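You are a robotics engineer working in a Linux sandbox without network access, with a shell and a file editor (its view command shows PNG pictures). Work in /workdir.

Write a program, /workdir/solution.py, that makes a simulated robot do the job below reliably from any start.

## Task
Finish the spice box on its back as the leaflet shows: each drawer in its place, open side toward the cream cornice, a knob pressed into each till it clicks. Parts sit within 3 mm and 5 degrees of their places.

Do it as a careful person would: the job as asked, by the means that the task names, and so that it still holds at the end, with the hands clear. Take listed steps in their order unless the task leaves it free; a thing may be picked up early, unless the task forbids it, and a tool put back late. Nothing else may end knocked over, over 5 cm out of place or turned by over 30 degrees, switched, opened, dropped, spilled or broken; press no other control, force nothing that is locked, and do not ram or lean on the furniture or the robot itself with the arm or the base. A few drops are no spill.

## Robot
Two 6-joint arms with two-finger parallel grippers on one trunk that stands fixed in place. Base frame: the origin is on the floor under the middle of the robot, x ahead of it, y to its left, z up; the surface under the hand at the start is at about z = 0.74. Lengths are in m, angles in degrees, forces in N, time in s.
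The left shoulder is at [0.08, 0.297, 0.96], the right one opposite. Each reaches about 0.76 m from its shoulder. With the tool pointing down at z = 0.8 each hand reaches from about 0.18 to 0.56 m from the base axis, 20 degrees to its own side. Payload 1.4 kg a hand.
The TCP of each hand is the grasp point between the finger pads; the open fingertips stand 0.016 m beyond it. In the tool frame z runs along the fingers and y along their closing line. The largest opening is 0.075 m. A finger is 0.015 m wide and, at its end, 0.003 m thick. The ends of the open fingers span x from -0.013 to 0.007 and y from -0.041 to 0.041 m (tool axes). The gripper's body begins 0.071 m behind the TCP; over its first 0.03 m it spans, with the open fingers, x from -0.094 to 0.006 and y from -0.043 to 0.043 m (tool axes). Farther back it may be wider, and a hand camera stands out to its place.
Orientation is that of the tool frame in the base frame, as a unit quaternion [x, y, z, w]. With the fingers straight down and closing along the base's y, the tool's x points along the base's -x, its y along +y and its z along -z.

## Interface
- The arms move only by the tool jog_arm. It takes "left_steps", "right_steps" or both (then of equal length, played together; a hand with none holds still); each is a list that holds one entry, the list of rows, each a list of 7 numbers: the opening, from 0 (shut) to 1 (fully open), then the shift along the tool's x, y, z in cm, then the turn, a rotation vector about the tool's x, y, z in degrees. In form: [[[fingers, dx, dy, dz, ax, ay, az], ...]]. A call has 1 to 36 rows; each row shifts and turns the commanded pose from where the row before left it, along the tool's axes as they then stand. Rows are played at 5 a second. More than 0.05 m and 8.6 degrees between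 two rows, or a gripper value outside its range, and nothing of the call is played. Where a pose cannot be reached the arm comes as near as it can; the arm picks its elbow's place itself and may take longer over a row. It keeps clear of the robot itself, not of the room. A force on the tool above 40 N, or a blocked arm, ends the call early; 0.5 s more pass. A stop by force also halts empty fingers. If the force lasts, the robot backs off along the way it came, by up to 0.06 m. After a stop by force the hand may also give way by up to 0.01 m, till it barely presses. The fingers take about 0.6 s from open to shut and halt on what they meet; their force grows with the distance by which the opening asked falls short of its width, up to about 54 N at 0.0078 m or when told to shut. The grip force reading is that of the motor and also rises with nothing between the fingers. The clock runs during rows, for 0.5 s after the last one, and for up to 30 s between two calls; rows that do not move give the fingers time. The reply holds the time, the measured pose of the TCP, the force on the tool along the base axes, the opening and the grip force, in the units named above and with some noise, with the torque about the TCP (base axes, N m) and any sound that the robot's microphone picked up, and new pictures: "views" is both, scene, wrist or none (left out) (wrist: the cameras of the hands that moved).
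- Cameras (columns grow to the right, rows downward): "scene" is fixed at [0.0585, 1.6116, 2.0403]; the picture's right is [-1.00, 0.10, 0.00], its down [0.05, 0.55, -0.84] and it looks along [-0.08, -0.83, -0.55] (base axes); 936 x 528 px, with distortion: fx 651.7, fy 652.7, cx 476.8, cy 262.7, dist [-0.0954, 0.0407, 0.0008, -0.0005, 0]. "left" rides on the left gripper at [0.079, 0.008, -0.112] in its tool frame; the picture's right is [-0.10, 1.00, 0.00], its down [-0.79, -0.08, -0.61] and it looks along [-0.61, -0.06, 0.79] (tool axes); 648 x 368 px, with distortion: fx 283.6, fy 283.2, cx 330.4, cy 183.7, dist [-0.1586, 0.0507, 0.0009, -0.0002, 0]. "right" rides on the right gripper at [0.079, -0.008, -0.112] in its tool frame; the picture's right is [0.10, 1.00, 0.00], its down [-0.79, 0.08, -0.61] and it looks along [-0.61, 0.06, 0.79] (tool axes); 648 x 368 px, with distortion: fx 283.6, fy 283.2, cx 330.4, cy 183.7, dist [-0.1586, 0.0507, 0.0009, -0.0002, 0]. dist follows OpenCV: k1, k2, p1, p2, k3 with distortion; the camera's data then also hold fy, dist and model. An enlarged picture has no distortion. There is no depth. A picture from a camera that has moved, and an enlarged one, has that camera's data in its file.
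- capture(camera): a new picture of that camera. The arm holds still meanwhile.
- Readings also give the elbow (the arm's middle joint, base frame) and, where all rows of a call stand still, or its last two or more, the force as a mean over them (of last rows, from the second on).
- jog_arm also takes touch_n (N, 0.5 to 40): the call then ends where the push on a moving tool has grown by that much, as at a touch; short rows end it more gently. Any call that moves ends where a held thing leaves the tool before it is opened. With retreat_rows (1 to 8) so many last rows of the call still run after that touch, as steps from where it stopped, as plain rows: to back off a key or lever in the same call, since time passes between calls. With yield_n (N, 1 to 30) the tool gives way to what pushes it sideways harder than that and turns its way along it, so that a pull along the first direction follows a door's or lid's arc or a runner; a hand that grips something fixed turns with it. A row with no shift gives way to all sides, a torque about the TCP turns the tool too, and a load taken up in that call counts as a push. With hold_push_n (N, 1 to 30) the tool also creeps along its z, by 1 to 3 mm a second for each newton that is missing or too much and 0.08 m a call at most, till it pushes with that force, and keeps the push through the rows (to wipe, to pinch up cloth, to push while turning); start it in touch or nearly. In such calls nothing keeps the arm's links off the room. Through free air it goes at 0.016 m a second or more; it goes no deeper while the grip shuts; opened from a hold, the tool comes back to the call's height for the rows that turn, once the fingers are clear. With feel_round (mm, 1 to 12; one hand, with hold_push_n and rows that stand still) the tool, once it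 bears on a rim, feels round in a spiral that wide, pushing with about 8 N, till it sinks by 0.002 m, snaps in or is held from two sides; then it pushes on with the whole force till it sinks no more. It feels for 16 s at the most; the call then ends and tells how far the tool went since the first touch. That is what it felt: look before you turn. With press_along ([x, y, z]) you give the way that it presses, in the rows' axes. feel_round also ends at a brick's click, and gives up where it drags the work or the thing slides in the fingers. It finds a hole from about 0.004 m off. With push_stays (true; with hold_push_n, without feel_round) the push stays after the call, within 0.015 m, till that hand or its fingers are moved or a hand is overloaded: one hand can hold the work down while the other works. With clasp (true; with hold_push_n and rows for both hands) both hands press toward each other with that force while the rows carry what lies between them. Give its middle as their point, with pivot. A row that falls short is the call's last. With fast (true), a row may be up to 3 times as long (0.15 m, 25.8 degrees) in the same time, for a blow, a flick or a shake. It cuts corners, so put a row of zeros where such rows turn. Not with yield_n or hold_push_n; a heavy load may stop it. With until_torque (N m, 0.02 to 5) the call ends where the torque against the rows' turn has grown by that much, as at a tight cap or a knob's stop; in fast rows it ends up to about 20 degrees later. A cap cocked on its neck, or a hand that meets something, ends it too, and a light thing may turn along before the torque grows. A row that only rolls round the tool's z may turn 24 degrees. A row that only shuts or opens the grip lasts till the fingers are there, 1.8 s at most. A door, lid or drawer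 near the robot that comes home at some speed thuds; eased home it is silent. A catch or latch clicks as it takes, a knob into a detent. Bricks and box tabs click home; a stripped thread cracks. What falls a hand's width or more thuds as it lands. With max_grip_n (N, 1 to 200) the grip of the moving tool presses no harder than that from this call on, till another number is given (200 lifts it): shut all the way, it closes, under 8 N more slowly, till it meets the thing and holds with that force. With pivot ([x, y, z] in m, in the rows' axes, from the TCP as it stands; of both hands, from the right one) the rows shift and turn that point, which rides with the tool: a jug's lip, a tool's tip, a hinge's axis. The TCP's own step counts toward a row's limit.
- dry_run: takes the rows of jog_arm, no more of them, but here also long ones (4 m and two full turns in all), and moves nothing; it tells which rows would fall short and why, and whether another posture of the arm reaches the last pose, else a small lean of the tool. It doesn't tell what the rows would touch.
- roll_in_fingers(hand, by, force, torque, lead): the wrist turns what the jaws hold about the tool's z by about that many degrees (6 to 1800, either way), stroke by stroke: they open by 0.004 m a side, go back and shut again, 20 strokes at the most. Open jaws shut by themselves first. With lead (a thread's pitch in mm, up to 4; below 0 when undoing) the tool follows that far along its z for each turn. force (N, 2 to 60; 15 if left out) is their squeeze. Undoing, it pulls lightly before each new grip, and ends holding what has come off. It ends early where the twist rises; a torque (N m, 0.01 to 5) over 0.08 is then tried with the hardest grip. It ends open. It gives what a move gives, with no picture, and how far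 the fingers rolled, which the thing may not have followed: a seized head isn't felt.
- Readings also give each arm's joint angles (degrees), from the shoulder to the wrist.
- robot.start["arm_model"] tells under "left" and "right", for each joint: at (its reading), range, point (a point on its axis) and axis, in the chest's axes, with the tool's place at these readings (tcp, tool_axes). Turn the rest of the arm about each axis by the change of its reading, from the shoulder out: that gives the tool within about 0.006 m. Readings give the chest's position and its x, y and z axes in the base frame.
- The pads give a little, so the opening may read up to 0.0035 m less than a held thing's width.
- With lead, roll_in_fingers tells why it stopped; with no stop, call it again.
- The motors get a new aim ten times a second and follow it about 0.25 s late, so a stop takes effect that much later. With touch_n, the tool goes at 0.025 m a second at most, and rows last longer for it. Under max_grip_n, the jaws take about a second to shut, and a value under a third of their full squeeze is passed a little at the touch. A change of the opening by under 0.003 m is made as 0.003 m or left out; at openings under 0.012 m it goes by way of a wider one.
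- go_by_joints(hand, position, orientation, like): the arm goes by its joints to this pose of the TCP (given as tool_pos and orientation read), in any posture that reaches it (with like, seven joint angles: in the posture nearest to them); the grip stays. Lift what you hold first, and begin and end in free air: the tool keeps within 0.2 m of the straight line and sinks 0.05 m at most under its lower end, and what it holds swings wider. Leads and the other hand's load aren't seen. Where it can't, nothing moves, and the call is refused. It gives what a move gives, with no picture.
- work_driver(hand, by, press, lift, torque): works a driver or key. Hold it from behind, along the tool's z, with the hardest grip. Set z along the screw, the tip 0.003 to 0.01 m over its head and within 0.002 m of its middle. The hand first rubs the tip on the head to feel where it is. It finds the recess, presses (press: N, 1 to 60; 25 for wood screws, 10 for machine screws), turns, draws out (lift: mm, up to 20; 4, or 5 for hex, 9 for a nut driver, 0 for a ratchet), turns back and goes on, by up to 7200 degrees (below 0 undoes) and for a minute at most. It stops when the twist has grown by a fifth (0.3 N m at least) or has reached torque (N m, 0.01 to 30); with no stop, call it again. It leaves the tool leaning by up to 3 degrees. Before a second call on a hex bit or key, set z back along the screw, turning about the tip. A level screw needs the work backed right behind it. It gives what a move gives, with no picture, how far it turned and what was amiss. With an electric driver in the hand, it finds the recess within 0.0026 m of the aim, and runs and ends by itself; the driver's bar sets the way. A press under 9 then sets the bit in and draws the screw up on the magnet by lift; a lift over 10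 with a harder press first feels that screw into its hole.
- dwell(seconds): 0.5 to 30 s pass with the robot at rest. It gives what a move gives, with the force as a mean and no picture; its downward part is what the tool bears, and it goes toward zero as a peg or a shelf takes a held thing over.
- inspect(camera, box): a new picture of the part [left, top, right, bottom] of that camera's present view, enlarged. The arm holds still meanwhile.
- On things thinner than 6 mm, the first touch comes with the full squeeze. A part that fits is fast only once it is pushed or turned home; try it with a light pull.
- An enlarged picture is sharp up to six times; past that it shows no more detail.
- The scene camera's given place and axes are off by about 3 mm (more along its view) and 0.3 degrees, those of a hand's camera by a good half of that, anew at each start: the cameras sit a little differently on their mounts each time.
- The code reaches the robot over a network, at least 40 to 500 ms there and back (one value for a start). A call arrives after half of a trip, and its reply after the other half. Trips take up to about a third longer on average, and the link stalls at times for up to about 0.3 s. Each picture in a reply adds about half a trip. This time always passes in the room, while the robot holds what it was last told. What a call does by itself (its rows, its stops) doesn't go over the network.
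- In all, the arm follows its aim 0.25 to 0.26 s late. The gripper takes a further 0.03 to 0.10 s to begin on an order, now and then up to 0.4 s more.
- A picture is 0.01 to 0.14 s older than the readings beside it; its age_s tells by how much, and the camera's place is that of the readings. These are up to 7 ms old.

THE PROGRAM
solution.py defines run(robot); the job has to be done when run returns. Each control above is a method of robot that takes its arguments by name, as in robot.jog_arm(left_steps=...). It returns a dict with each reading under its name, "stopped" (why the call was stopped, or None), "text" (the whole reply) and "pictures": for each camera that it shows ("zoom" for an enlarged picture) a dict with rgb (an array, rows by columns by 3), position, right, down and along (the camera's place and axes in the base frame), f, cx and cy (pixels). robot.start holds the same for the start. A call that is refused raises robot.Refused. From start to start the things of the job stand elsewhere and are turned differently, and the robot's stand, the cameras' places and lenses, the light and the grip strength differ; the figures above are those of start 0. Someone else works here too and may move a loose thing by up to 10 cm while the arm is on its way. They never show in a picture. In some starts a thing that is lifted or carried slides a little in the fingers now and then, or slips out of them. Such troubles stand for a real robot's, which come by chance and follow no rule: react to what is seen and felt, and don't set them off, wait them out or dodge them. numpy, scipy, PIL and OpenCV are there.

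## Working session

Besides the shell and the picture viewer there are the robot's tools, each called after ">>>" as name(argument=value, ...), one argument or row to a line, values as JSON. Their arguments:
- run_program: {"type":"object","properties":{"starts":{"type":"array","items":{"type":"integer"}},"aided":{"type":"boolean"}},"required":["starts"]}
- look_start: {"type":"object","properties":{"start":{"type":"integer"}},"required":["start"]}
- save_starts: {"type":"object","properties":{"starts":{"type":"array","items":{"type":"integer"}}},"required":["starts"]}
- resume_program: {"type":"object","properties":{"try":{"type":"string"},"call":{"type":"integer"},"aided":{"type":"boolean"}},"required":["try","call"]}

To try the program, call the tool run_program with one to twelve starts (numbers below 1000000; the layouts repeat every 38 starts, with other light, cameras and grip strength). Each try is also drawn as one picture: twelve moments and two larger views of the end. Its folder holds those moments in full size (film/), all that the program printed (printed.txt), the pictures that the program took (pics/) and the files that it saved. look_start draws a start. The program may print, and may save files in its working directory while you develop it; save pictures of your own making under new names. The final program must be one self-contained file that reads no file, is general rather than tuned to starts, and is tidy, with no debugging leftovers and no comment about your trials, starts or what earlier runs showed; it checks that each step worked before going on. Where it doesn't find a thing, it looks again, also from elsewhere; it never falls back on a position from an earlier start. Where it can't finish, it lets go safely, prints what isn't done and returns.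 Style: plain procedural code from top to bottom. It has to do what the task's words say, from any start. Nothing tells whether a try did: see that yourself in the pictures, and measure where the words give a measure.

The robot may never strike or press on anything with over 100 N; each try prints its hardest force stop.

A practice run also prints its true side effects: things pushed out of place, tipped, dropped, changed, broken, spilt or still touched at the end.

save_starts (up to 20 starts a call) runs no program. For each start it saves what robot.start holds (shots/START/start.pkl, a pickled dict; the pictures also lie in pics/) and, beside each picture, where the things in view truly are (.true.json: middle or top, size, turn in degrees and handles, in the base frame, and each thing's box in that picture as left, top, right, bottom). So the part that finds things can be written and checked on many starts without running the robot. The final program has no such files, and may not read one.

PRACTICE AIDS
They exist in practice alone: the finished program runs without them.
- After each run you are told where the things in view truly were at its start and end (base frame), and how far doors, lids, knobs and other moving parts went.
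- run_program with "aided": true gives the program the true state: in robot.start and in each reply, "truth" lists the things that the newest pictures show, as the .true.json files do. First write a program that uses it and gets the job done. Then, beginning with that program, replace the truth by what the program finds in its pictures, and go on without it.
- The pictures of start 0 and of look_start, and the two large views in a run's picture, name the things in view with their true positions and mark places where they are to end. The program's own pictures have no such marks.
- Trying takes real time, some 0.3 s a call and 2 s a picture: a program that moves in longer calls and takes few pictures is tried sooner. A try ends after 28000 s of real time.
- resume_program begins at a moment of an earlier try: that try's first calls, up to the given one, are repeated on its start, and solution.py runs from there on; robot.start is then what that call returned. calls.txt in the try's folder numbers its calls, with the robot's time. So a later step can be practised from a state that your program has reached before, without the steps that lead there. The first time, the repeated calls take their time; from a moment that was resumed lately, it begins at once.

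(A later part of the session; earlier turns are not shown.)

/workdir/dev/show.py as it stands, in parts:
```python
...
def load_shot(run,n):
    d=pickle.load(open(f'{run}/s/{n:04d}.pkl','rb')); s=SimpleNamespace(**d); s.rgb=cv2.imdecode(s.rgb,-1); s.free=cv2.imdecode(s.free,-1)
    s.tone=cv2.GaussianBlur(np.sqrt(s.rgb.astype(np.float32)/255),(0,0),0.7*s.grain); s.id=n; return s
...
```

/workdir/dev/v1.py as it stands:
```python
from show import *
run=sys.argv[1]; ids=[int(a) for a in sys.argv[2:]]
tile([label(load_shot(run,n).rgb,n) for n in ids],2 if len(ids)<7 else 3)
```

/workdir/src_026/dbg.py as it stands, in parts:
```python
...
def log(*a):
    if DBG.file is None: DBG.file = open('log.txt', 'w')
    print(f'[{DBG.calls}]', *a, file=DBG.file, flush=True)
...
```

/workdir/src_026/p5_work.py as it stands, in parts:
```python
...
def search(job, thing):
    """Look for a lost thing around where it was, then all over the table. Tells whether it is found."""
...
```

View /workdir/v/a1.png

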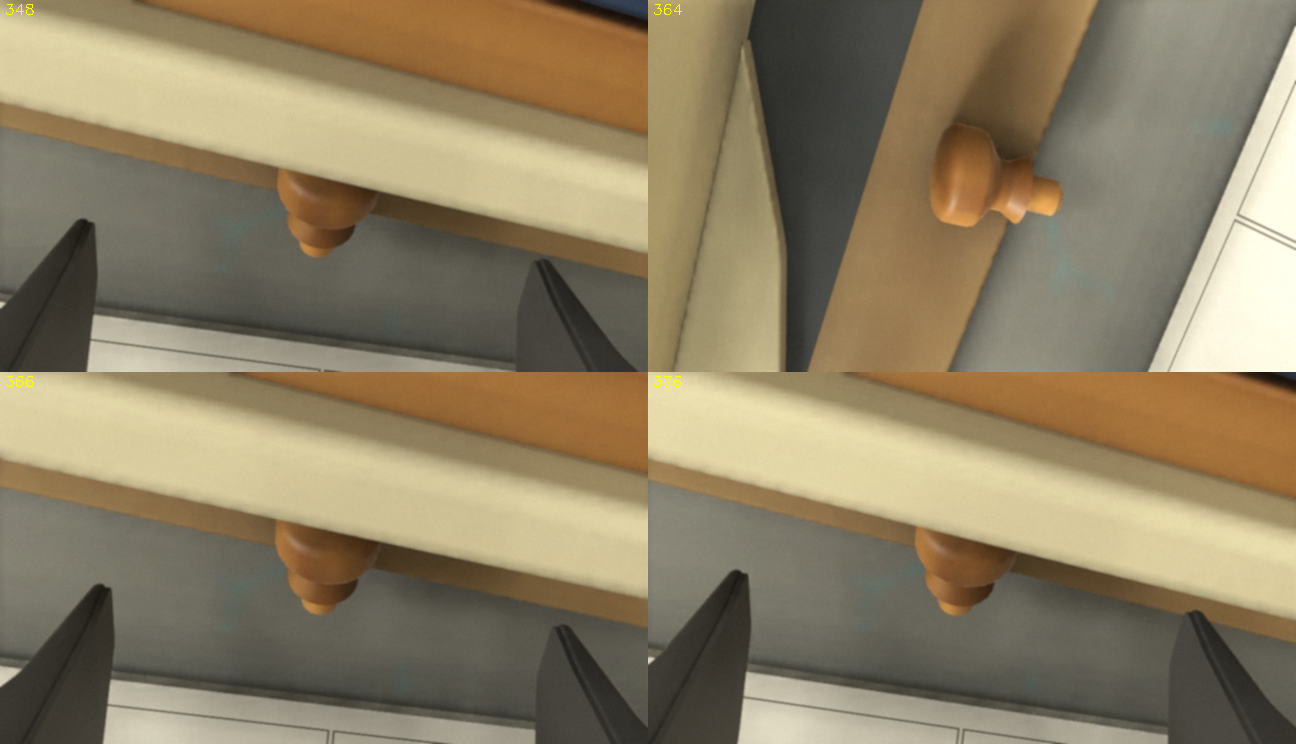

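View /workdir/v/a.png

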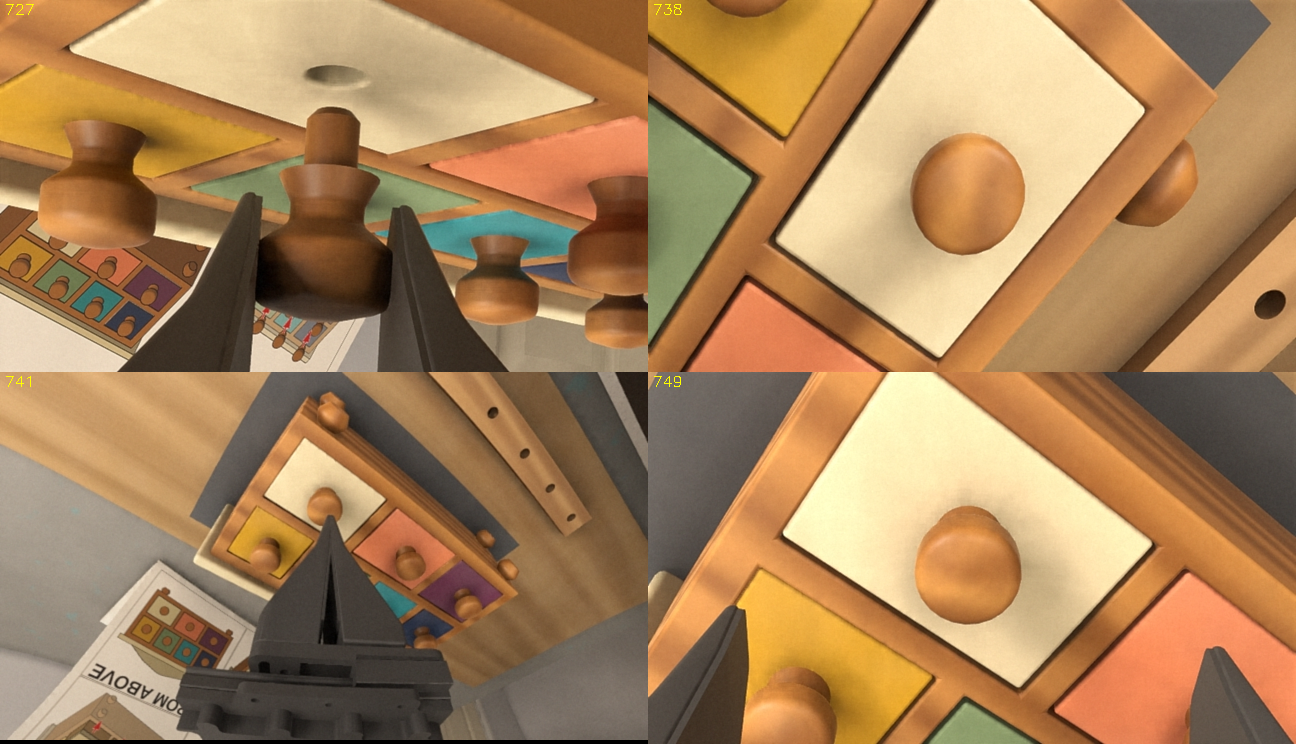

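```bash
cd /workdir; f() { awk -v a=$2 -v b=$3 '{n=substr($1,2,length($1)-2)+0; if (n>=a && n<=b) print}' runs/026_start$1/log.txt | grep -v "settle\|anchor\|DUMP\|spot" | sed 's/  */ /g' | cut -c1-170; }; f 3 479 672; echo; f 18 419 583
```

```text
[479] see knob zoom 3.6 hits 76 share 0.97 [-0.39 0.16 -0. -1.15 1.02 0.58] [ 26.35 -81.48 15.08]
[479] RESULT knob True 1163.8
[479] MOVE knob left cost 1.32 to blue [ 14.33 418.38 -71.59] [27.5 82.5 14.5] tilt 37.0 40.0 True 1163.8
[482] see knob zoom 3.1 hits 65 share 0.92 [-0.21 -0.06 0. -2.38 1.4 -3.26] [ 17.05 419.53 -74.68]
[492] take True 19.2 [-0.05 -0.15 -0.12 -1.12 0.08 -2.01]
[495] BOX MOVED [-0. 0. -0.25 -2.78 -1.67 0. ]
[496] held knob zoom 4.1 hits 41 share 1.00 of 1 [-2.09 2.4 -0.01 0.48 0.48 -0.56]
[496] hole 0.00 0 [0. 0. 0.]
[501] held knob zoom 4.1 hits 49 share 1.00 of 1 [-0.27 0.32 -0. -0.26 -0.13 0.08]
[501] hole 0.00 0 [0. 0. 0.]
[507] peg (0, 0) [-1.72 -1.12 -3.36] [-4.3 2.1 5.9]
[510] held knob zoom 4.1 hits 49 share 1.00 of 1 [-0.1 -0.2 -0. 0.08 0.53 0.21]
[510] hole 0.00 0 [0. 0. 0.]
[515] held knob zoom 4.1 hits 49 share 1.00 of 1 [ 0.17 0.29 -0. -0.41 -0.6 -0.1 ]
[515] hole 0.00 0 [0. 0. 0.]
[517] peg (1.8, 0) [-0.19 -2.5 -3.16] [-6.5 2.8 5.5]
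[520] held knob zoom 4.1 hits 48 share 1.00 of 1 [-0.19 -0.3 -0. 0.6 0.26 0.07]
[520] hole 0.00 0 [0. 0. 0.]
[526] held knob zoom 4.1 hits 44 share 1.00 of 1 [ 0.51 0.27 -0. -0.47 0.14 -0.25]
[526] hole 0.00 0 [0. 0. 0.]
[531] peg (-1.8, 0) [-0.77 1.67 -3.53] [-3.9 2.2 6. ]
[535] BOX MOVED [ 0. 0. 0.2 1.77 2. -0. ]
[536] held knob zoom 4.1 hits 48 share 1.00 of 1 [ 0.21 0.22 -0. 0.27 -0.35 0.5 ]
[536] hole 0.00 0 [0. 0. 0.]
[541] held knob zoom 4.1 hits 49 share 1.00 of 1 [-0.52 -0.25 0. -0.12 0.32 0.05]
[541] hole 0.00 0 [0. 0. 0.]
[547] peg (0, 0) [-2.05 1.55 -3.32] [-4.2 1.7 4.4]
[550] held knob zoom 4.1 hits 47 share 1.00 of 1 [ 0.42 0.19 -0. 0.28 -0.21 0.13]
[550] hole 0.00 0 [0. 0. 0.]
[556] held knob zoom 4.1 hits 48 share 1.00 of 1 [-0.19 -0.09 -0. -0.03 -0.08 -0.25]
[556] hole 0.00 0 [0. 0. 0.]
[558] peg (3.4, 0.8) [-2.46 -2.93 -3.36] [-5.5 2.2 6.1]
[561] held knob zoom 4.1 hits 49 share 1.00 of 1 [-0.31 -0.18 -0. -0.02 0.57 0.48]
[561] hole 0.00 0 [0. 0. 0.]
[567] held knob zoom 4.1 hits 49 share 1.00 of 1 [ 0. -0. 0. -0.02 -0.35 -0.47]
[567] hole 0.00 0 [0. 0. 0.]
[573] peg (-3.4, -0.8) [ 2.67 3.51 -3.55] [-1.3 1.7 5.9]
[576] held knob zoom 4.1 hits 46 share 1.00 of 1 [ 0.24 0.05 0. 0.34 -0.16 0.22]
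[576] hole 0.00 0 [0. 0. 0.]
[581] held knob zoom 4.1 hits 50 share 1.00 of 1 [ 0.31 0.14 0. -0.45 -0.4 0.26]
[581] hole 0.00 0 [0. 0. 0.]
[583] peg (0, 1.6) [-2.49 0.59 -3.37] [-6. 2.7 6.7]
[586] held knob zoom 4.1 hits 48 share 1.00 of 1 [-0.44 0.04 0. -0.2 0.26 -0.02]
[586] hole 0.00 0 [0. 0. 0.]
[591] held knob zoom 4.1 hits 48 share 1.00 of 1 [ 0.54 0.13 0. 0.04 0.03 -0.2 ]
[591] hole 0.00 0 [0. 0. 0.]
[596] peg (0, -1.6) [ 0.55 -0.06 -3.43] [-2.3 0.9 6.3]
[601] held knob zoom 4.0 hits 34 share 0.97 of 1 [ 1.58 0.25 -0.01 -0.25 -0.29 -1.08]
[607] see knob zoom 2.0 hits 60 share 0.90 [-6.53 1.33 0.27 -0.84 4.2 -0.39] [-42.55 335.87 -66.31]
[607] MOVE knob left cost 1.08 to blue [-42.55 335.87 -66.31] [27.5 82.5 14.5] tilt 42.0 32.0 True 1479.5
[609] see knob zoom 3.0 hits 59 share 0.87 [ 0.32 1.77 -0.02 -0.19 -0.85 0.37] [-43.05 335.08 -66.39]
[617] take True 19.2 [-0.02 -0.11 0.06 -0.41 -0.4 -0.61]
[621] held knob zoom 3.8 hits 23 share 1.00 of 1 [-0.11 -0.77 -0. 0.78 -0.59 -0.36]
[621] hole 0.00 0 [0. 0. 0.]
[626] held knob zoom 3.8 hits 24 share 1.00 of 1 [-0.22 -0.94 0. -0.07 0.46 0.1 ]
[626] hole 0.00 0 [0. 0. 0.]
[632] peg (0, 0) [-0.8 1.11 -4.19] [-1.5 2.7 5.3]
[635] held knob zoom 3.8 hits 24 share 1.00 of 1 [ 0.22 -0.9 0. 0.11 -0.09 -0.01]
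[635] hole 0.00 0 [0. 0. 0.]
[640] held knob zoom 3.8 hits 25 share 1.00 of 1 [ 0.42 -1.05 -0. 0.13 -0.25 -0.05]
[640] hole 0.00 0 [0. 0. 0.]
[646] peg (1.8, 0) [ 0.86 2.87 -3.14] [-3.4 1.9 5.9]
[649] held knob zoom 3.8 hits 43 share 1.00 of 1 [-0.91 -0.99 -0. -0.16 0.22 0.49]
[649] hole 0.00 0 [0. 0. 0.]
[653] held knob zoom 3.8 hits 47 share 1.00 of 1 [-1.51 -0.74 -0. 0.03 -0.11 -0.4 ]
[653] hole 0.00 0 [0. 0. 0.]
[657] peg (-1.8, 0) [ -2.88 0.32 -10.88] [-0.2 1.6 4.3]
[662] see knob zoom 3.8 hits 71 share 1.00 [-0.13 0.53 -0. -0.16 1. 1.49] [27.34 83.5 15.99]
[668] ! left None heard: snap
[668] press 16 [ 0.5 -2.87 -7.83] [ 2. -1.7 19.1]
[672] see knob zoom 3.2 hits 47 share 0.92 [-0.01 -1.38 -0. 4.29 -3.04 3.73] [31.79 79.46 18.23]
[672] RESULT knob True 1668.0
[672] MOVE knob left cost 1.07 to teal [-15. 208.47 -65.25] [27.5 27.5 14.5] tilt 30.0 45.0 True 1668.0

[419] see knob zoom 3.2 hits 77 share 1.00 [-0.29 0.25 0. -1.13 -0.26 0.99] [26.37 82.24 15.49]
[419] RESULT knob True 1078.5
[419] MOVE knob right cost 1.05 to yellow [-69.77 277.09 -65.96] [ 27.5 -82.5 14.5] tilt 42.0 36.0 True 1078.5
[422] see knob zoom 2.9 hits 56 share 0.84 [ 0.71 8.76 -0.02 -0.12 -0.46 -3.6 ] [-67.44 279.74 -66.82]
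[422] MOVE knob right cost 1.04 to yellow [-67.44 279.74 -66.82] [ 27.5 -82.5 14.5] tilt 42.0 27.0 True 1094.0
[424] see knob zoom 2.8 hits 52 share 0.76 [ 0.52 -3.95 0.03 0.26 -0.75 -0.08] [-66.72 279.47 -66.61]
[432] take True 19.4 [ 0.02 0.04 -0.01 -0.93 0.24 -0.77]
[436] held knob zoom 3.8 hits 47 share 1.00 of 1 [ 1.7 -1.13 0. 0.32 0.26 1.78]
[436] hole 0.00 0 [0. 0. 0.]
[442] held knob zoom 3.8 hits 45 share 1.00 of 1 [ 0.62 -0.04 -0. 0.31 0.62 0.12]
[442] hole 0.00 0 [0. 0. 0.]
[445] peg (0, 0) [-1.22 0.31 -2.67] [-1.5 -0.9 6.7]
[448] held knob zoom 3.8 hits 47 share 1.00 of 1 [ 0.2 -0.09 -0. -0.1 -0.1 -0.14]
[448] hole 0.00 0 [0. 0. 0.]
[454] held knob zoom 3.8 hits 47 share 1.00 of 1 [ 0.88 0.12 -0. 0.17 0.22 0.18]
[454] hole 0.00 0 [0. 0. 0.]
[456] peg (1.8, 0) [-1.64 1.46 -2.3 ] [-5.5 -1.8 7.5]
[459] held knob zoom 3.8 hits 47 share 1.00 of 1 [-0.29 -0.02 0. -0.31 0.18 0.63]
[459] hole 0.00 0 [0. 0. 0.]
[464] held knob zoom 3.8 hits 47 share 1.00 of 1 [ 0.03 -0.05 0. -0.08 -0.37 -0.65]
[464] hole 0.00 0 [0. 0. 0.]
[466] peg (-1.8, 0) [-0.64 -1.7 -2.6 ] [-2.1 -0.5 7.7]
[471] held knob zoom 3.8 hits 47 share 1.00 of 1 [-0.04 0.08 0. -0.02 -0.01 -0.18]
[471] hole 0.00 0 [0. 0. 0.]
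[476] held knob zoom 3.8 hits 47 share 1.00 of 1 [0.23 0. 0. 0.66 0.13 0.24]
[476] hole 0.00 0 [0. 0. 0.]
[480] peg (0, 0) [-0.14 -0.4 -1.81] [-2. -1.6 6.7]
[483] held knob zoom 3.8 hits 47 share 1.00 of 1 [-0.28 -0.04 -0. -0.64 -0.46 -0.07]
[483] hole 0.00 0 [0. 0. 0.]
[489] held knob zoom 3.8 hits 48 share 1.00 of 1 [ 0.07 -0. 0. 0.33 0.41 -0.18]
[489] hole 0.00 0 [0. 0. 0.]
[493] peg (3.4, 0.8) [-2.03 2.56 -2.21] [-5.5 -2. 7.6]
[496] held knob zoom 3.8 hits 47 share 1.00 of 1 [-0.01 0. 0. -0.05 -0.06 0.42]
[496] hole 0.00 0 [0. 0. 0.]
[502] held knob zoom 3.8 hits 47 share 1.00 of 1 [ 0.06 0.02 -0. -0.06 -0.11 -0.36]
[502] hole 0.00 0 [0. 0. 0.]
[507] peg (-3.4, -0.8) [ 0.44 -3.14 -2.01] [-3.2 -1.2 6.2]
[510] held knob zoom 3.8 hits 47 share 1.00 of 1 [0.04 0.01 0. 0.36 0.18 0.18]
[510] hole 0.00 0 [0. 0. 0.]
[516] held knob zoom 3.8 hits 47 share 1.00 of 1 [-0.03 0.01 0. -0.51 -0.03 0.09]
[516] hole 0.00 0 [0. 0. 0.]
[522] peg (0, 1.6) [ 0.24 0.31 -1.55] [-2. -1.5 6.6]
[525] held knob zoom 3.8 hits 47 share 1.00 of 1 [-0.02 0. -0. 0.06 -0.13 -0.01]
[525] hole 0.00 0 [0. 0. 0.]
[527] held knob zoom 3.8 hits 47 share 1.00 of 1 [ 0.06 -0.05 -0. 0.1 0.25 -0.19]
[527] hole 0.00 0 [0. 0. 0.]
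[530] peg (0, -1.6) [-2.31 -0.44 -1.99] [-0.9 -1.3 6.9]
[535] held knob zoom 4.6 hits 47 share 1.00 of 1 [-0.1 -0.06 -0. 0.18 -0.21 -0.58]
[541] see knob zoom 2.1 hits 68 share 0.91 [-3.78 5.41 0.1 0.21 -0.21 -1.29] [ 98.66 -303.35 -65.51]
[541] MOVE knob right cost 1.03 to yellow [ 98.66 -303.35 -65.51] [ 27.5 -82.5 14.5] tilt 48.0 22.0 True 1415.2
[543] see knob zoom 3.2 hits 66 share 0.93 [-0.57 -0.77 -0.02 -0.36 -0.25 0.68] [ 97.89 -303.55 -65.62]
[552] take True 19.099999999999998 [ 0.09 0.12 0.05 -0.99 -0.98 -0.44]
[556] held knob zoom 4.1 hits 23 share 0.96 of 1 [ 2.2 -1.9 0.02 0.96 0.32 -0.54]
[556] hole 0.40 2 [-0.74 0.49 0. ]
[561] held knob zoom 4.0 hits 24 share 1.00 of 1 [-0.35 0.63 -0. 0.26 0.12 0.25]
[561] hole 0.00 0 [0. 0. 0.]
[567] peg (0, 0) [-1.83 -1.91 -9.17] [-2.4 -0.3 4. ]
[572] see knob zoom 3.9 hits 67 share 1.00 [ 1.2 0.91 0.01 -0.77 -0.56 1.09] [ 26.73 -83.06 15.59]
[579] ! right None heard: snap
[579] press 16 [-0.89 -0.8 -3.18] [-5.2 -1. 18.4]
[583] see knob zoom 3.7 hits 72 share 0.94 [ 0.32 0.64 -0.01 0.64 0.3 -0.26] [ 28.14 -82.2 14.24]
[583] RESULT knob True 1519.9
[583] MOVE knob right cost 2.05 to None [-134.68 -280.42 -64.48] [ 44.44 -276.92 -65.4 ] tilt 6.0 4.0 True 1519.9
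```

```bash
cd /workdir; cat > dev/pegs.py <<'E'
import re,sys,glob
for f in sorted(glob.glob(f'/workdir/runs/{sys.argv[1]}_start*/log.txt')):
    out=[];cur=None
    for l in open(f):
        m=re.match(r'\[(\d+)\] MOVE knob (\w+) cost ([\d.]+) to (\w+).*tilt ([\d.]+) ([\d.]+)',l)
        if m:
            cur=dict(call=m[1],arm=m[2][0],to=m[4],tilt=m[6],pegs=[],hole=None,hits=None); out.append(cur)
        m=re.search(r'held knob zoom \S+ hits (\d+)',l)
        if m and cur: cur['hits']=m[1]
        m=re.search(r'hole (\d\.\d+) (\d+)',l)
        if m and cur: cur['hole']=int(m[2])
        m=re.search(r'peg \(.*?\) \[(.*?)\]',l)
        if m and cur: cur['pegs'].append((cur['hole'],float(m[1].split()[2])))
    print(f.split('/')[-2])
    for c in out:
        if c['pegs']: print('  ',c['call'],c['arm'],c['to'],c['tilt'],'hits',c['hits'],' '.join(f"{h}:{'OK' if d<-5.5 else round(d,1)}" for h,d in c['pegs']))
E
python3 dev/pegs.py 026
```

```text
026_start0
   416 r yellow 46.0 hits 72 16:OK
   455 r cream 57.0 hits 44 9:OK
   498 l blue 51.0 hits 75 22:OK
   544 l purple 58.0 hits 34 10:OK
   604 r teal 39.0 hits 78 11:OK
   664 l green 46.0 hits 82 14:-0.9 5:-0.7 3:-1.4 12:OK
   733 l orange 52.0 hits 24 3:OK
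026_start18
   348 l blue 34.0 hits 33 0:-3.5 0:-4.7 0:-3.6 0:OK
   422 r yellow 27.0 hits 47 0:-2.7 0:-2.3 0:-2.6 0:-1.8 0:-2.2 0:-2.0 0:-1.6 0:-2.0
   541 r yellow 22.0 hits 24 0:OK
   604 r green 27.0 hits 37 0:-2.2 0:-2.4 0:-2.7 0:OK
   686 l teal 65.0 hits 86 24:OK
   749 l purple 52.0 hits 28 4:-3.9 5:-3.8 3:-3.7 1:-4.3 6:-2.8 0:-2.9 1:OK
   879 r cream 27.0 hits 47 0:-2.3 0:OK
026_start19
   375 l green 45.0 hits 81 13:-1.5 13:-0.5 13:OK
   438 r yellow 69.0 hits 32 0:OK
   479 l blue 64.0 hits 83 24:OK
   548 r teal 39.0 hits 68 11:OK
   607 l orange 47.0 hits 78 16:OK
   648 r purple 45.0 hits 79 20:OK
   707 r cream 47.0 hits 82 21:OK
026_start24
   314 l blue 55.0 hits 79 17:-0.2 4:OK
   387 r yellow 28.0 hits 48 0:-2.3 0:-2.3 0:-2.2 0:-2.6 0:-1.9 3:-2.1 0:-2.6 0:OK
   532 l green 45.0 hits 84 10:-1.3 14:-1.6 11:-1.1 16:OK
   631 l teal 47.0 hits 79 16:OK
   687 r cream 34.0 hits 23 0:-2.2 0:OK
   760 r purple 46.0 hits 80 20:OK
   832 r orange 45.0 hits 84 20:OK
026_start3
   357 r green 68.0 hits 65 0:-5.2 0:-1.7 0:OK
   428 r yellow 55.0 hits 27 11:-3.4 7:OK
   479 l blue 40.0 hits 34 0:-3.4 0:-3.2 0:-3.5 0:-3.3 0:-3.4 0:-3.5 0:-3.4 0:-3.4
   607 l blue 32.0 hits 47 0:-4.2 0:-3.1 0:OK
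   672 l teal 45.0 hits 72 13:OK
   711 r cream 58.0 hits 38 8:-4.2 8:OK
   768 r orange 28.0 hits 45 0:OK
   813 l purple 54.0 hits 26 7:OK
026_start4
   414 r yellow 62.0 hits 24 9:OK
   455 l blue 44.0 hits 75 17:OK
   519 l green 46.0 hits 83 12:-1.8 12:-1.7 12:OK
   577 r teal 68.0 hits 85 13:-0.9 0:-1.6 0:-1.9 8:-0.9 0:0.4 9:-2.1 9:-1.8 3:-0.8
   701 r teal 53.0 hits 77 13:OK
   754 r purple 45.0 hits 79 23:OK
   813 r orange 46.0 hits 81 19:OK
026_start5
   439 l teal 45.0 hits 77 2:-0.2 0:-1.0 2:-0.3 0:-1.9 2:-1.4 4:OK
   564 r blue 50.0 hits 25 0:OK
   605 r yellow 45.0 hits 33 0:-4.9 0:-3.7 0:OK
   666 r green 53.0 hits 71 10:OK
   712 r orange 44.0 hits 82 19:-0.8 14:-0.8 18:-0.4 20:OK
   819 r cream 20.0 hits 39 0:-2.2 0:-2.3 0:OK
   889 l purple 35.0 hits 34 0:-1.9 0:-2.2 0:-1.6 0:-3.2 0:-2.9 0:-2.8 0:-2.5 0:OK
026_start7
   364 l teal 45.0 hits 82 15:OK
   406 l blue 40.0 hits 77 10:-2.5 12:-1.5 12:-1.5 12:-2.5 16:-2.6 17:-3.4 14:OK
   540 r green 44.0 hits 72 5:OK
   576 r yellow 65.0 hits 33 8:-2.2 4:-3.5 4:OK
   630 l purple 52.0 hits 70 17:OK
   706 l orange 47.0 hits 80 4:-2.6 14:-1.6 13:OK
   793 r cream 44.0 hits 81 17:OK
```

```bash
cd /workdir/dev; python3 v1.py ../runs/026_start3 495 501 535 541 626 653; cp ../v/a.png ../v/a1.png; ls ../runs/026_start18/s | awk '$1>"0430" && $1<"0480"' | tr '\n' ' '; python3 v1.py ../runs/026_start18 435 436 442 470 476 561
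```

```text
0435.pkl 0436.pkl 0442.pkl 0448.pkl 0454.pkl 0459.pkl 0464.pkl 0470.pkl 0471.pkl 0476.pkl 
```

View /workdir/v/a1.png

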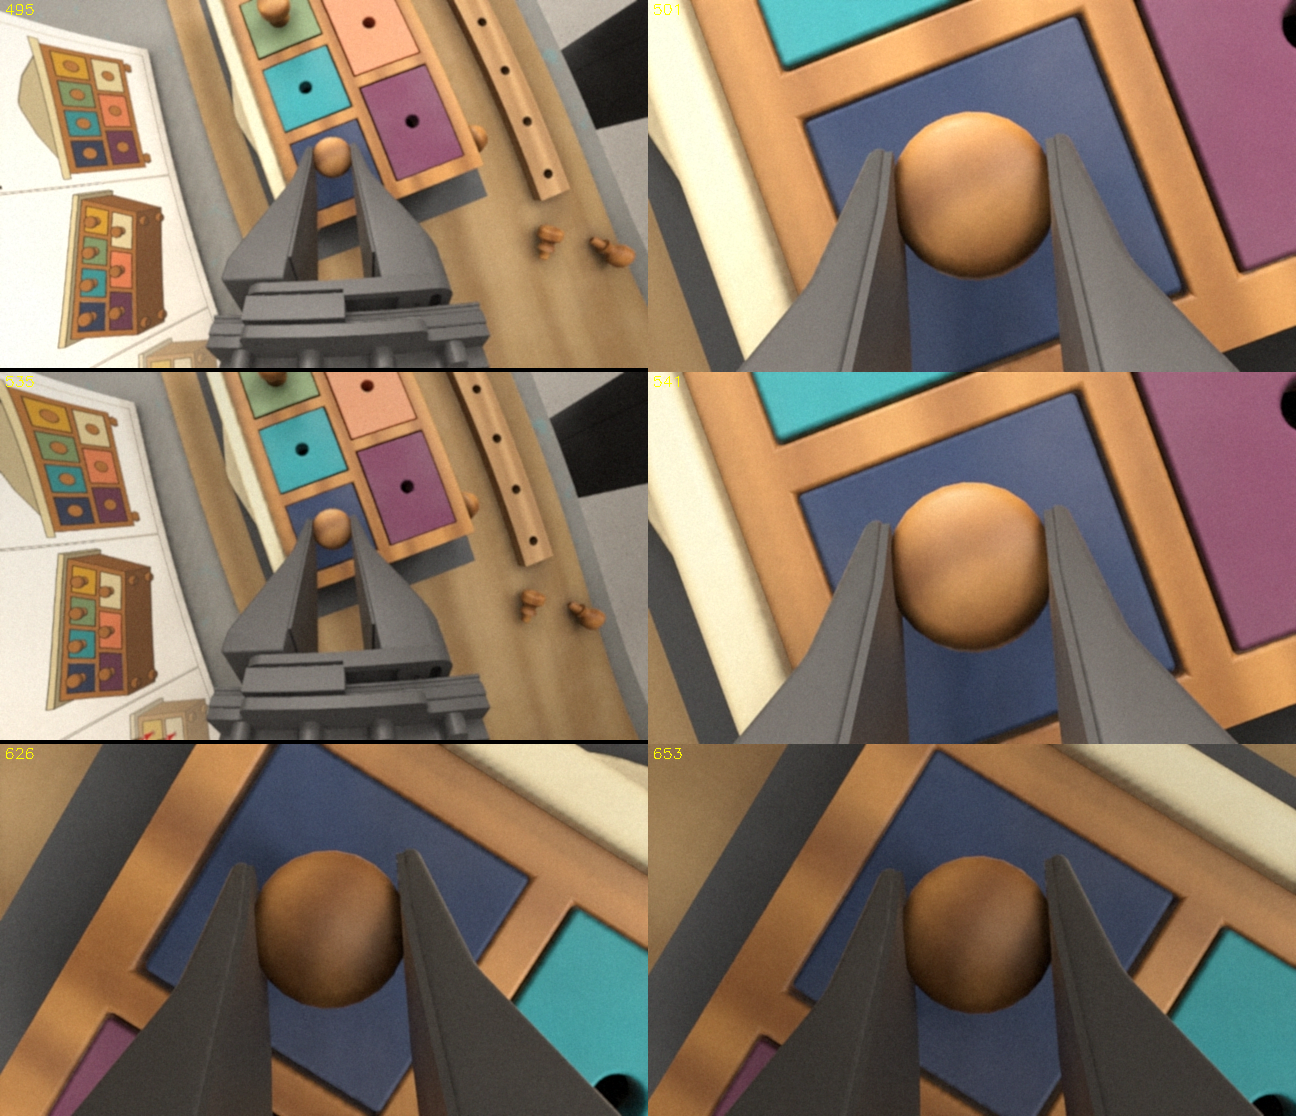

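View /workdir/v/a.png

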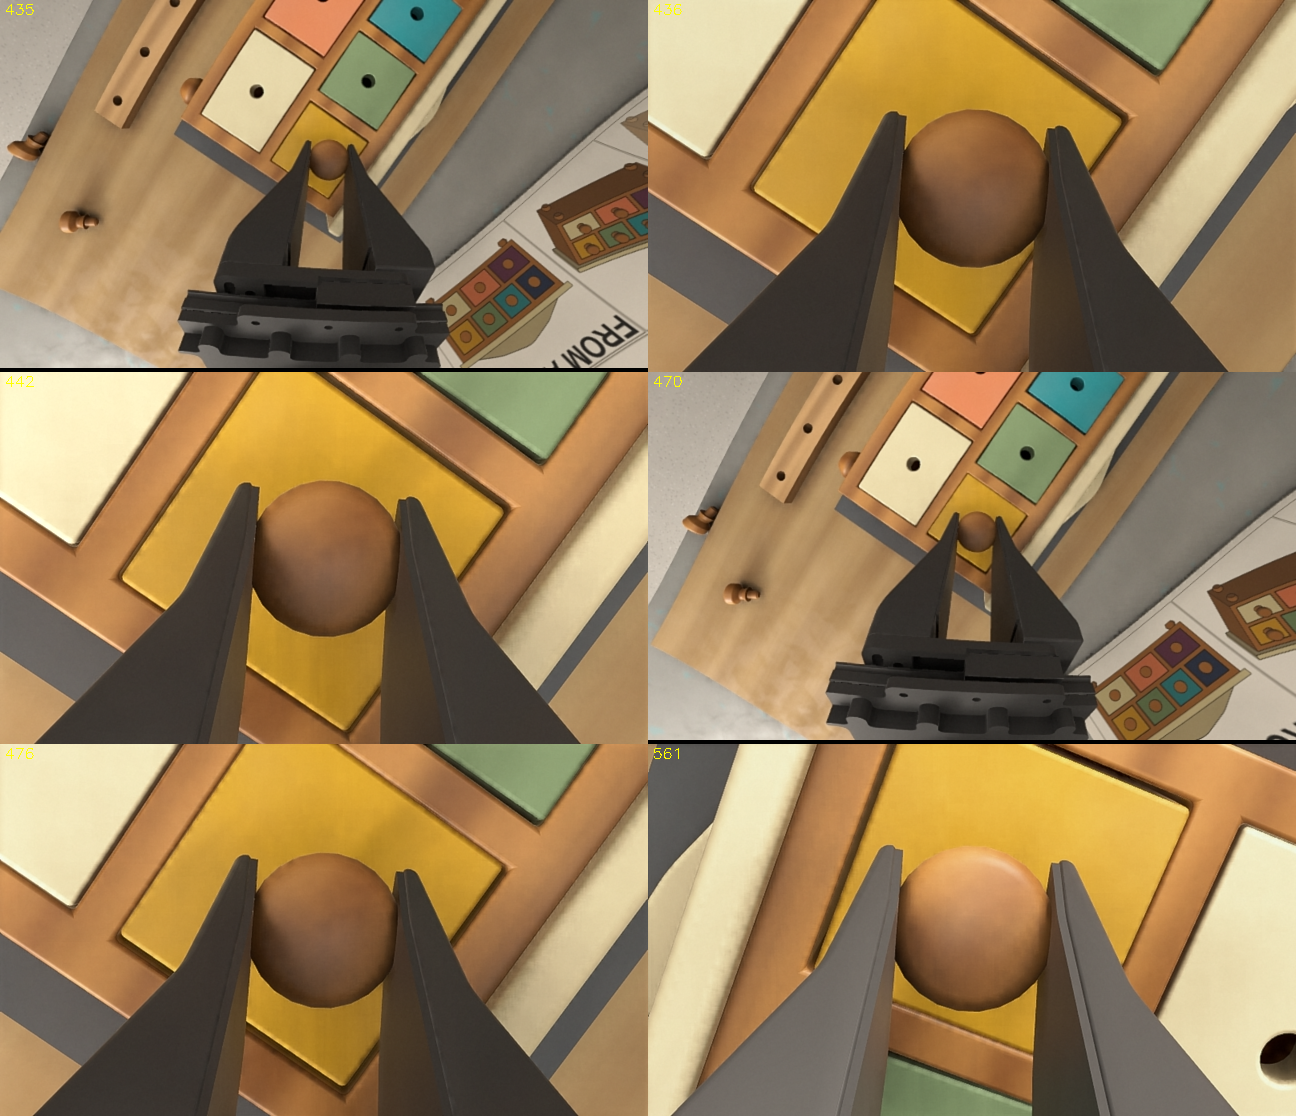

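```bash
cd /workdir/dev; cat ../src/t_feel.py | head -30; python3 - <<'E'
from show import *
s=load_shot('../runs/026_start3',501)
for t in s.truth: print(t)
E
```

```text
def run(robot):
    robot = Counted(robot)
    job = undump('/workdir/runs/009_start1/ready.pkl')
    DBG.calls = 78; DBG.verbose = True
    job.robot = robot
    arm = job.arms[1]
    read(arm, robot.start)
    regain_aim(job, arm)
    arm.grip = 0
    drawer = job.drawers[0]; drawer.pose = None; map_room(job)
    mouth = shift(70 * MM * UP) @ cell_pose(drawer)
    held = inverse(tool_now(arm)) @ shift(np.array([24.3, 84.7, 84.8]) * MM)
    for off in ((0, 0), (1, 0), (-1, 0), (0, 1), (0, -1), (2, 0), (-2, 0), (0, 2), (0, -2), (0, 0)):
        drift = box_seen(job, arm, carried(held, drawer.shape.solids[0]))
        held = see_held(job, arm, drawer, held)
        foot = carried(held, -70 * MM * UP)
        poise(job, arm, shift(np.r_[off, 0] * MM) @ drift @ mouth @ inverse(held), foot, 6 * MM, 0.5 * MM, 1.0 * DEG)
        def where(tag): 
            f = inverse(drift @ mouth) @ tool_now(arm) @ held
            log(tag, untwist(f)[:3] / DEG, carried(f, -70 * MM * UP) / MM + (0, 0, 70), arm.force, DBG.t)
        where(f'poised {off}')
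        dip(job, arm, foot, -11 * MM)
        where('dipped')
        glide(job, arm, shift(14 * MM * UP) @ drift @ mouth @ inverse(held))
{'name': 'blue spice drawer', 'centre': [0.492, 0.005, 0.79], 'size': [0.046, 0.046, 0.07], 'yaw': -90.0, 'tilt': 0, 'foot_top_z': [0.755, 0.825]}
{'name': 'teal spice drawer', 'centre': [0.493, -0.05, 0.79], 'size': [0.046, 0.046, 0.07], 'yaw': -90.0, 'tilt': 0, 'foot_top_z': [0.755, 0.825]}
{'name': 'green spice drawer', 'centre': [0.492, -0.106, 0.79], 'size': [0.046, 0.046, 0.07], 'yaw': -90.0, 'tilt': 0, 'foot_top_z': [0.755, 0.825]}
{'name': 'yellow spice drawer', 'centre': [0.492, -0.16, 0.79], 'size': [0.046, 0.046, 0.07], 'yaw': -90.0, 'tilt': 0, 'foot_top_z': [0.755, 0.825]}
{'name': 'purple spice drawer', 'centre': [0.437, -0.004, 0.79], 'size': [0.064, 0.046, 0.07], 'yaw': -90.0, 'tilt': 0, 'foot_top_z': [0.755, 0.825]}
{'name': 'orange spice drawer', 'centre': [0.437, -0.078, 0.79], 'size': [0.064, 0.046, 0.07], 'yaw': -90.0, 'tilt': 0, 'foot_top_z': [0.755, 0.825]}
{'name': 'cream spice drawer', 'centre': [0.438, -0.151, 0.79], 'size': [0.064, 0.046, 0.07], 'yaw': -90.0, 'tilt': 0, 'foot_top_z': [0.755, 0.825]}
{'name': 'wooden peg knob', 'centre': [0.494, 0.007, 0.847], 'size': [0.021, 0.021, 0.031], 'yaw': -151.0, 'tilt': 1, 'foot_top_z': [0.832, 0.863]}
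{'name': 'wooden peg knob', 'centre': [0.446, -0.253, 0.758], 'size': [0.021, 0.021, 0.031], 'yaw': -121.0, 'tilt': 76, 'foot_top_z': [0.742, 0.773]}
{'name': 'wooden peg knob', 'centre': [0.341, 0.13, 0.758], 'size': [0.021, 0.021, 0.031], 'yaw': 96.0, 'tilt': 76, 'foot_top_z': [0.742, 0.773]}
{'name': 'wooden peg knob', 'centre': [0.289, 0.158, 0.758], 'size': [0.021, 0.021, 0.031], 'yaw': -89.0, 'tilt': 76, 'foot_top_z': [0.742, 0.773]}
{'name': 'wooden peg knob', 'centre': [0.492, -0.16, 0.831], 'size': [0.021, 0.021, 0.031], 'yaw': -88.0, 'tilt': 0, 'foot_top_z': [0.815, 0.846]}
{'name': 'wooden peg knob', 'centre': [0.492, -0.106, 0.831], 'size': [0.021, 0.021, 0.031], 'yaw': -141.0, 'tilt': 0, 'foot_top_z': [0.815, 0.846]}
{'name': 'spice box', 'centre': [0.477, -0.078, 0.791], 'size': [0.248, 0.174, 0.084], 'yaw': -90.0, 'tilt': 0, 'foot_top_z': [0.749, 0.833]}
{'name': 'spice box work board', 'centre': [0.435, -0.078, 0.75], 'size': [0.8, 0.33, 0.021], 'yaw': -90.0, 'tilt': 0, 'foot_top_z': [0.74, 0.761]}
{'name': 'spice box leaflet', 'centre': [0.747, 0.007, 0.873], 'size': [0.42, 0.193, 0.265], 'yaw': -93.0, 'tilt': 0, 'foot_top_z': [0.74, 1.005]}
```

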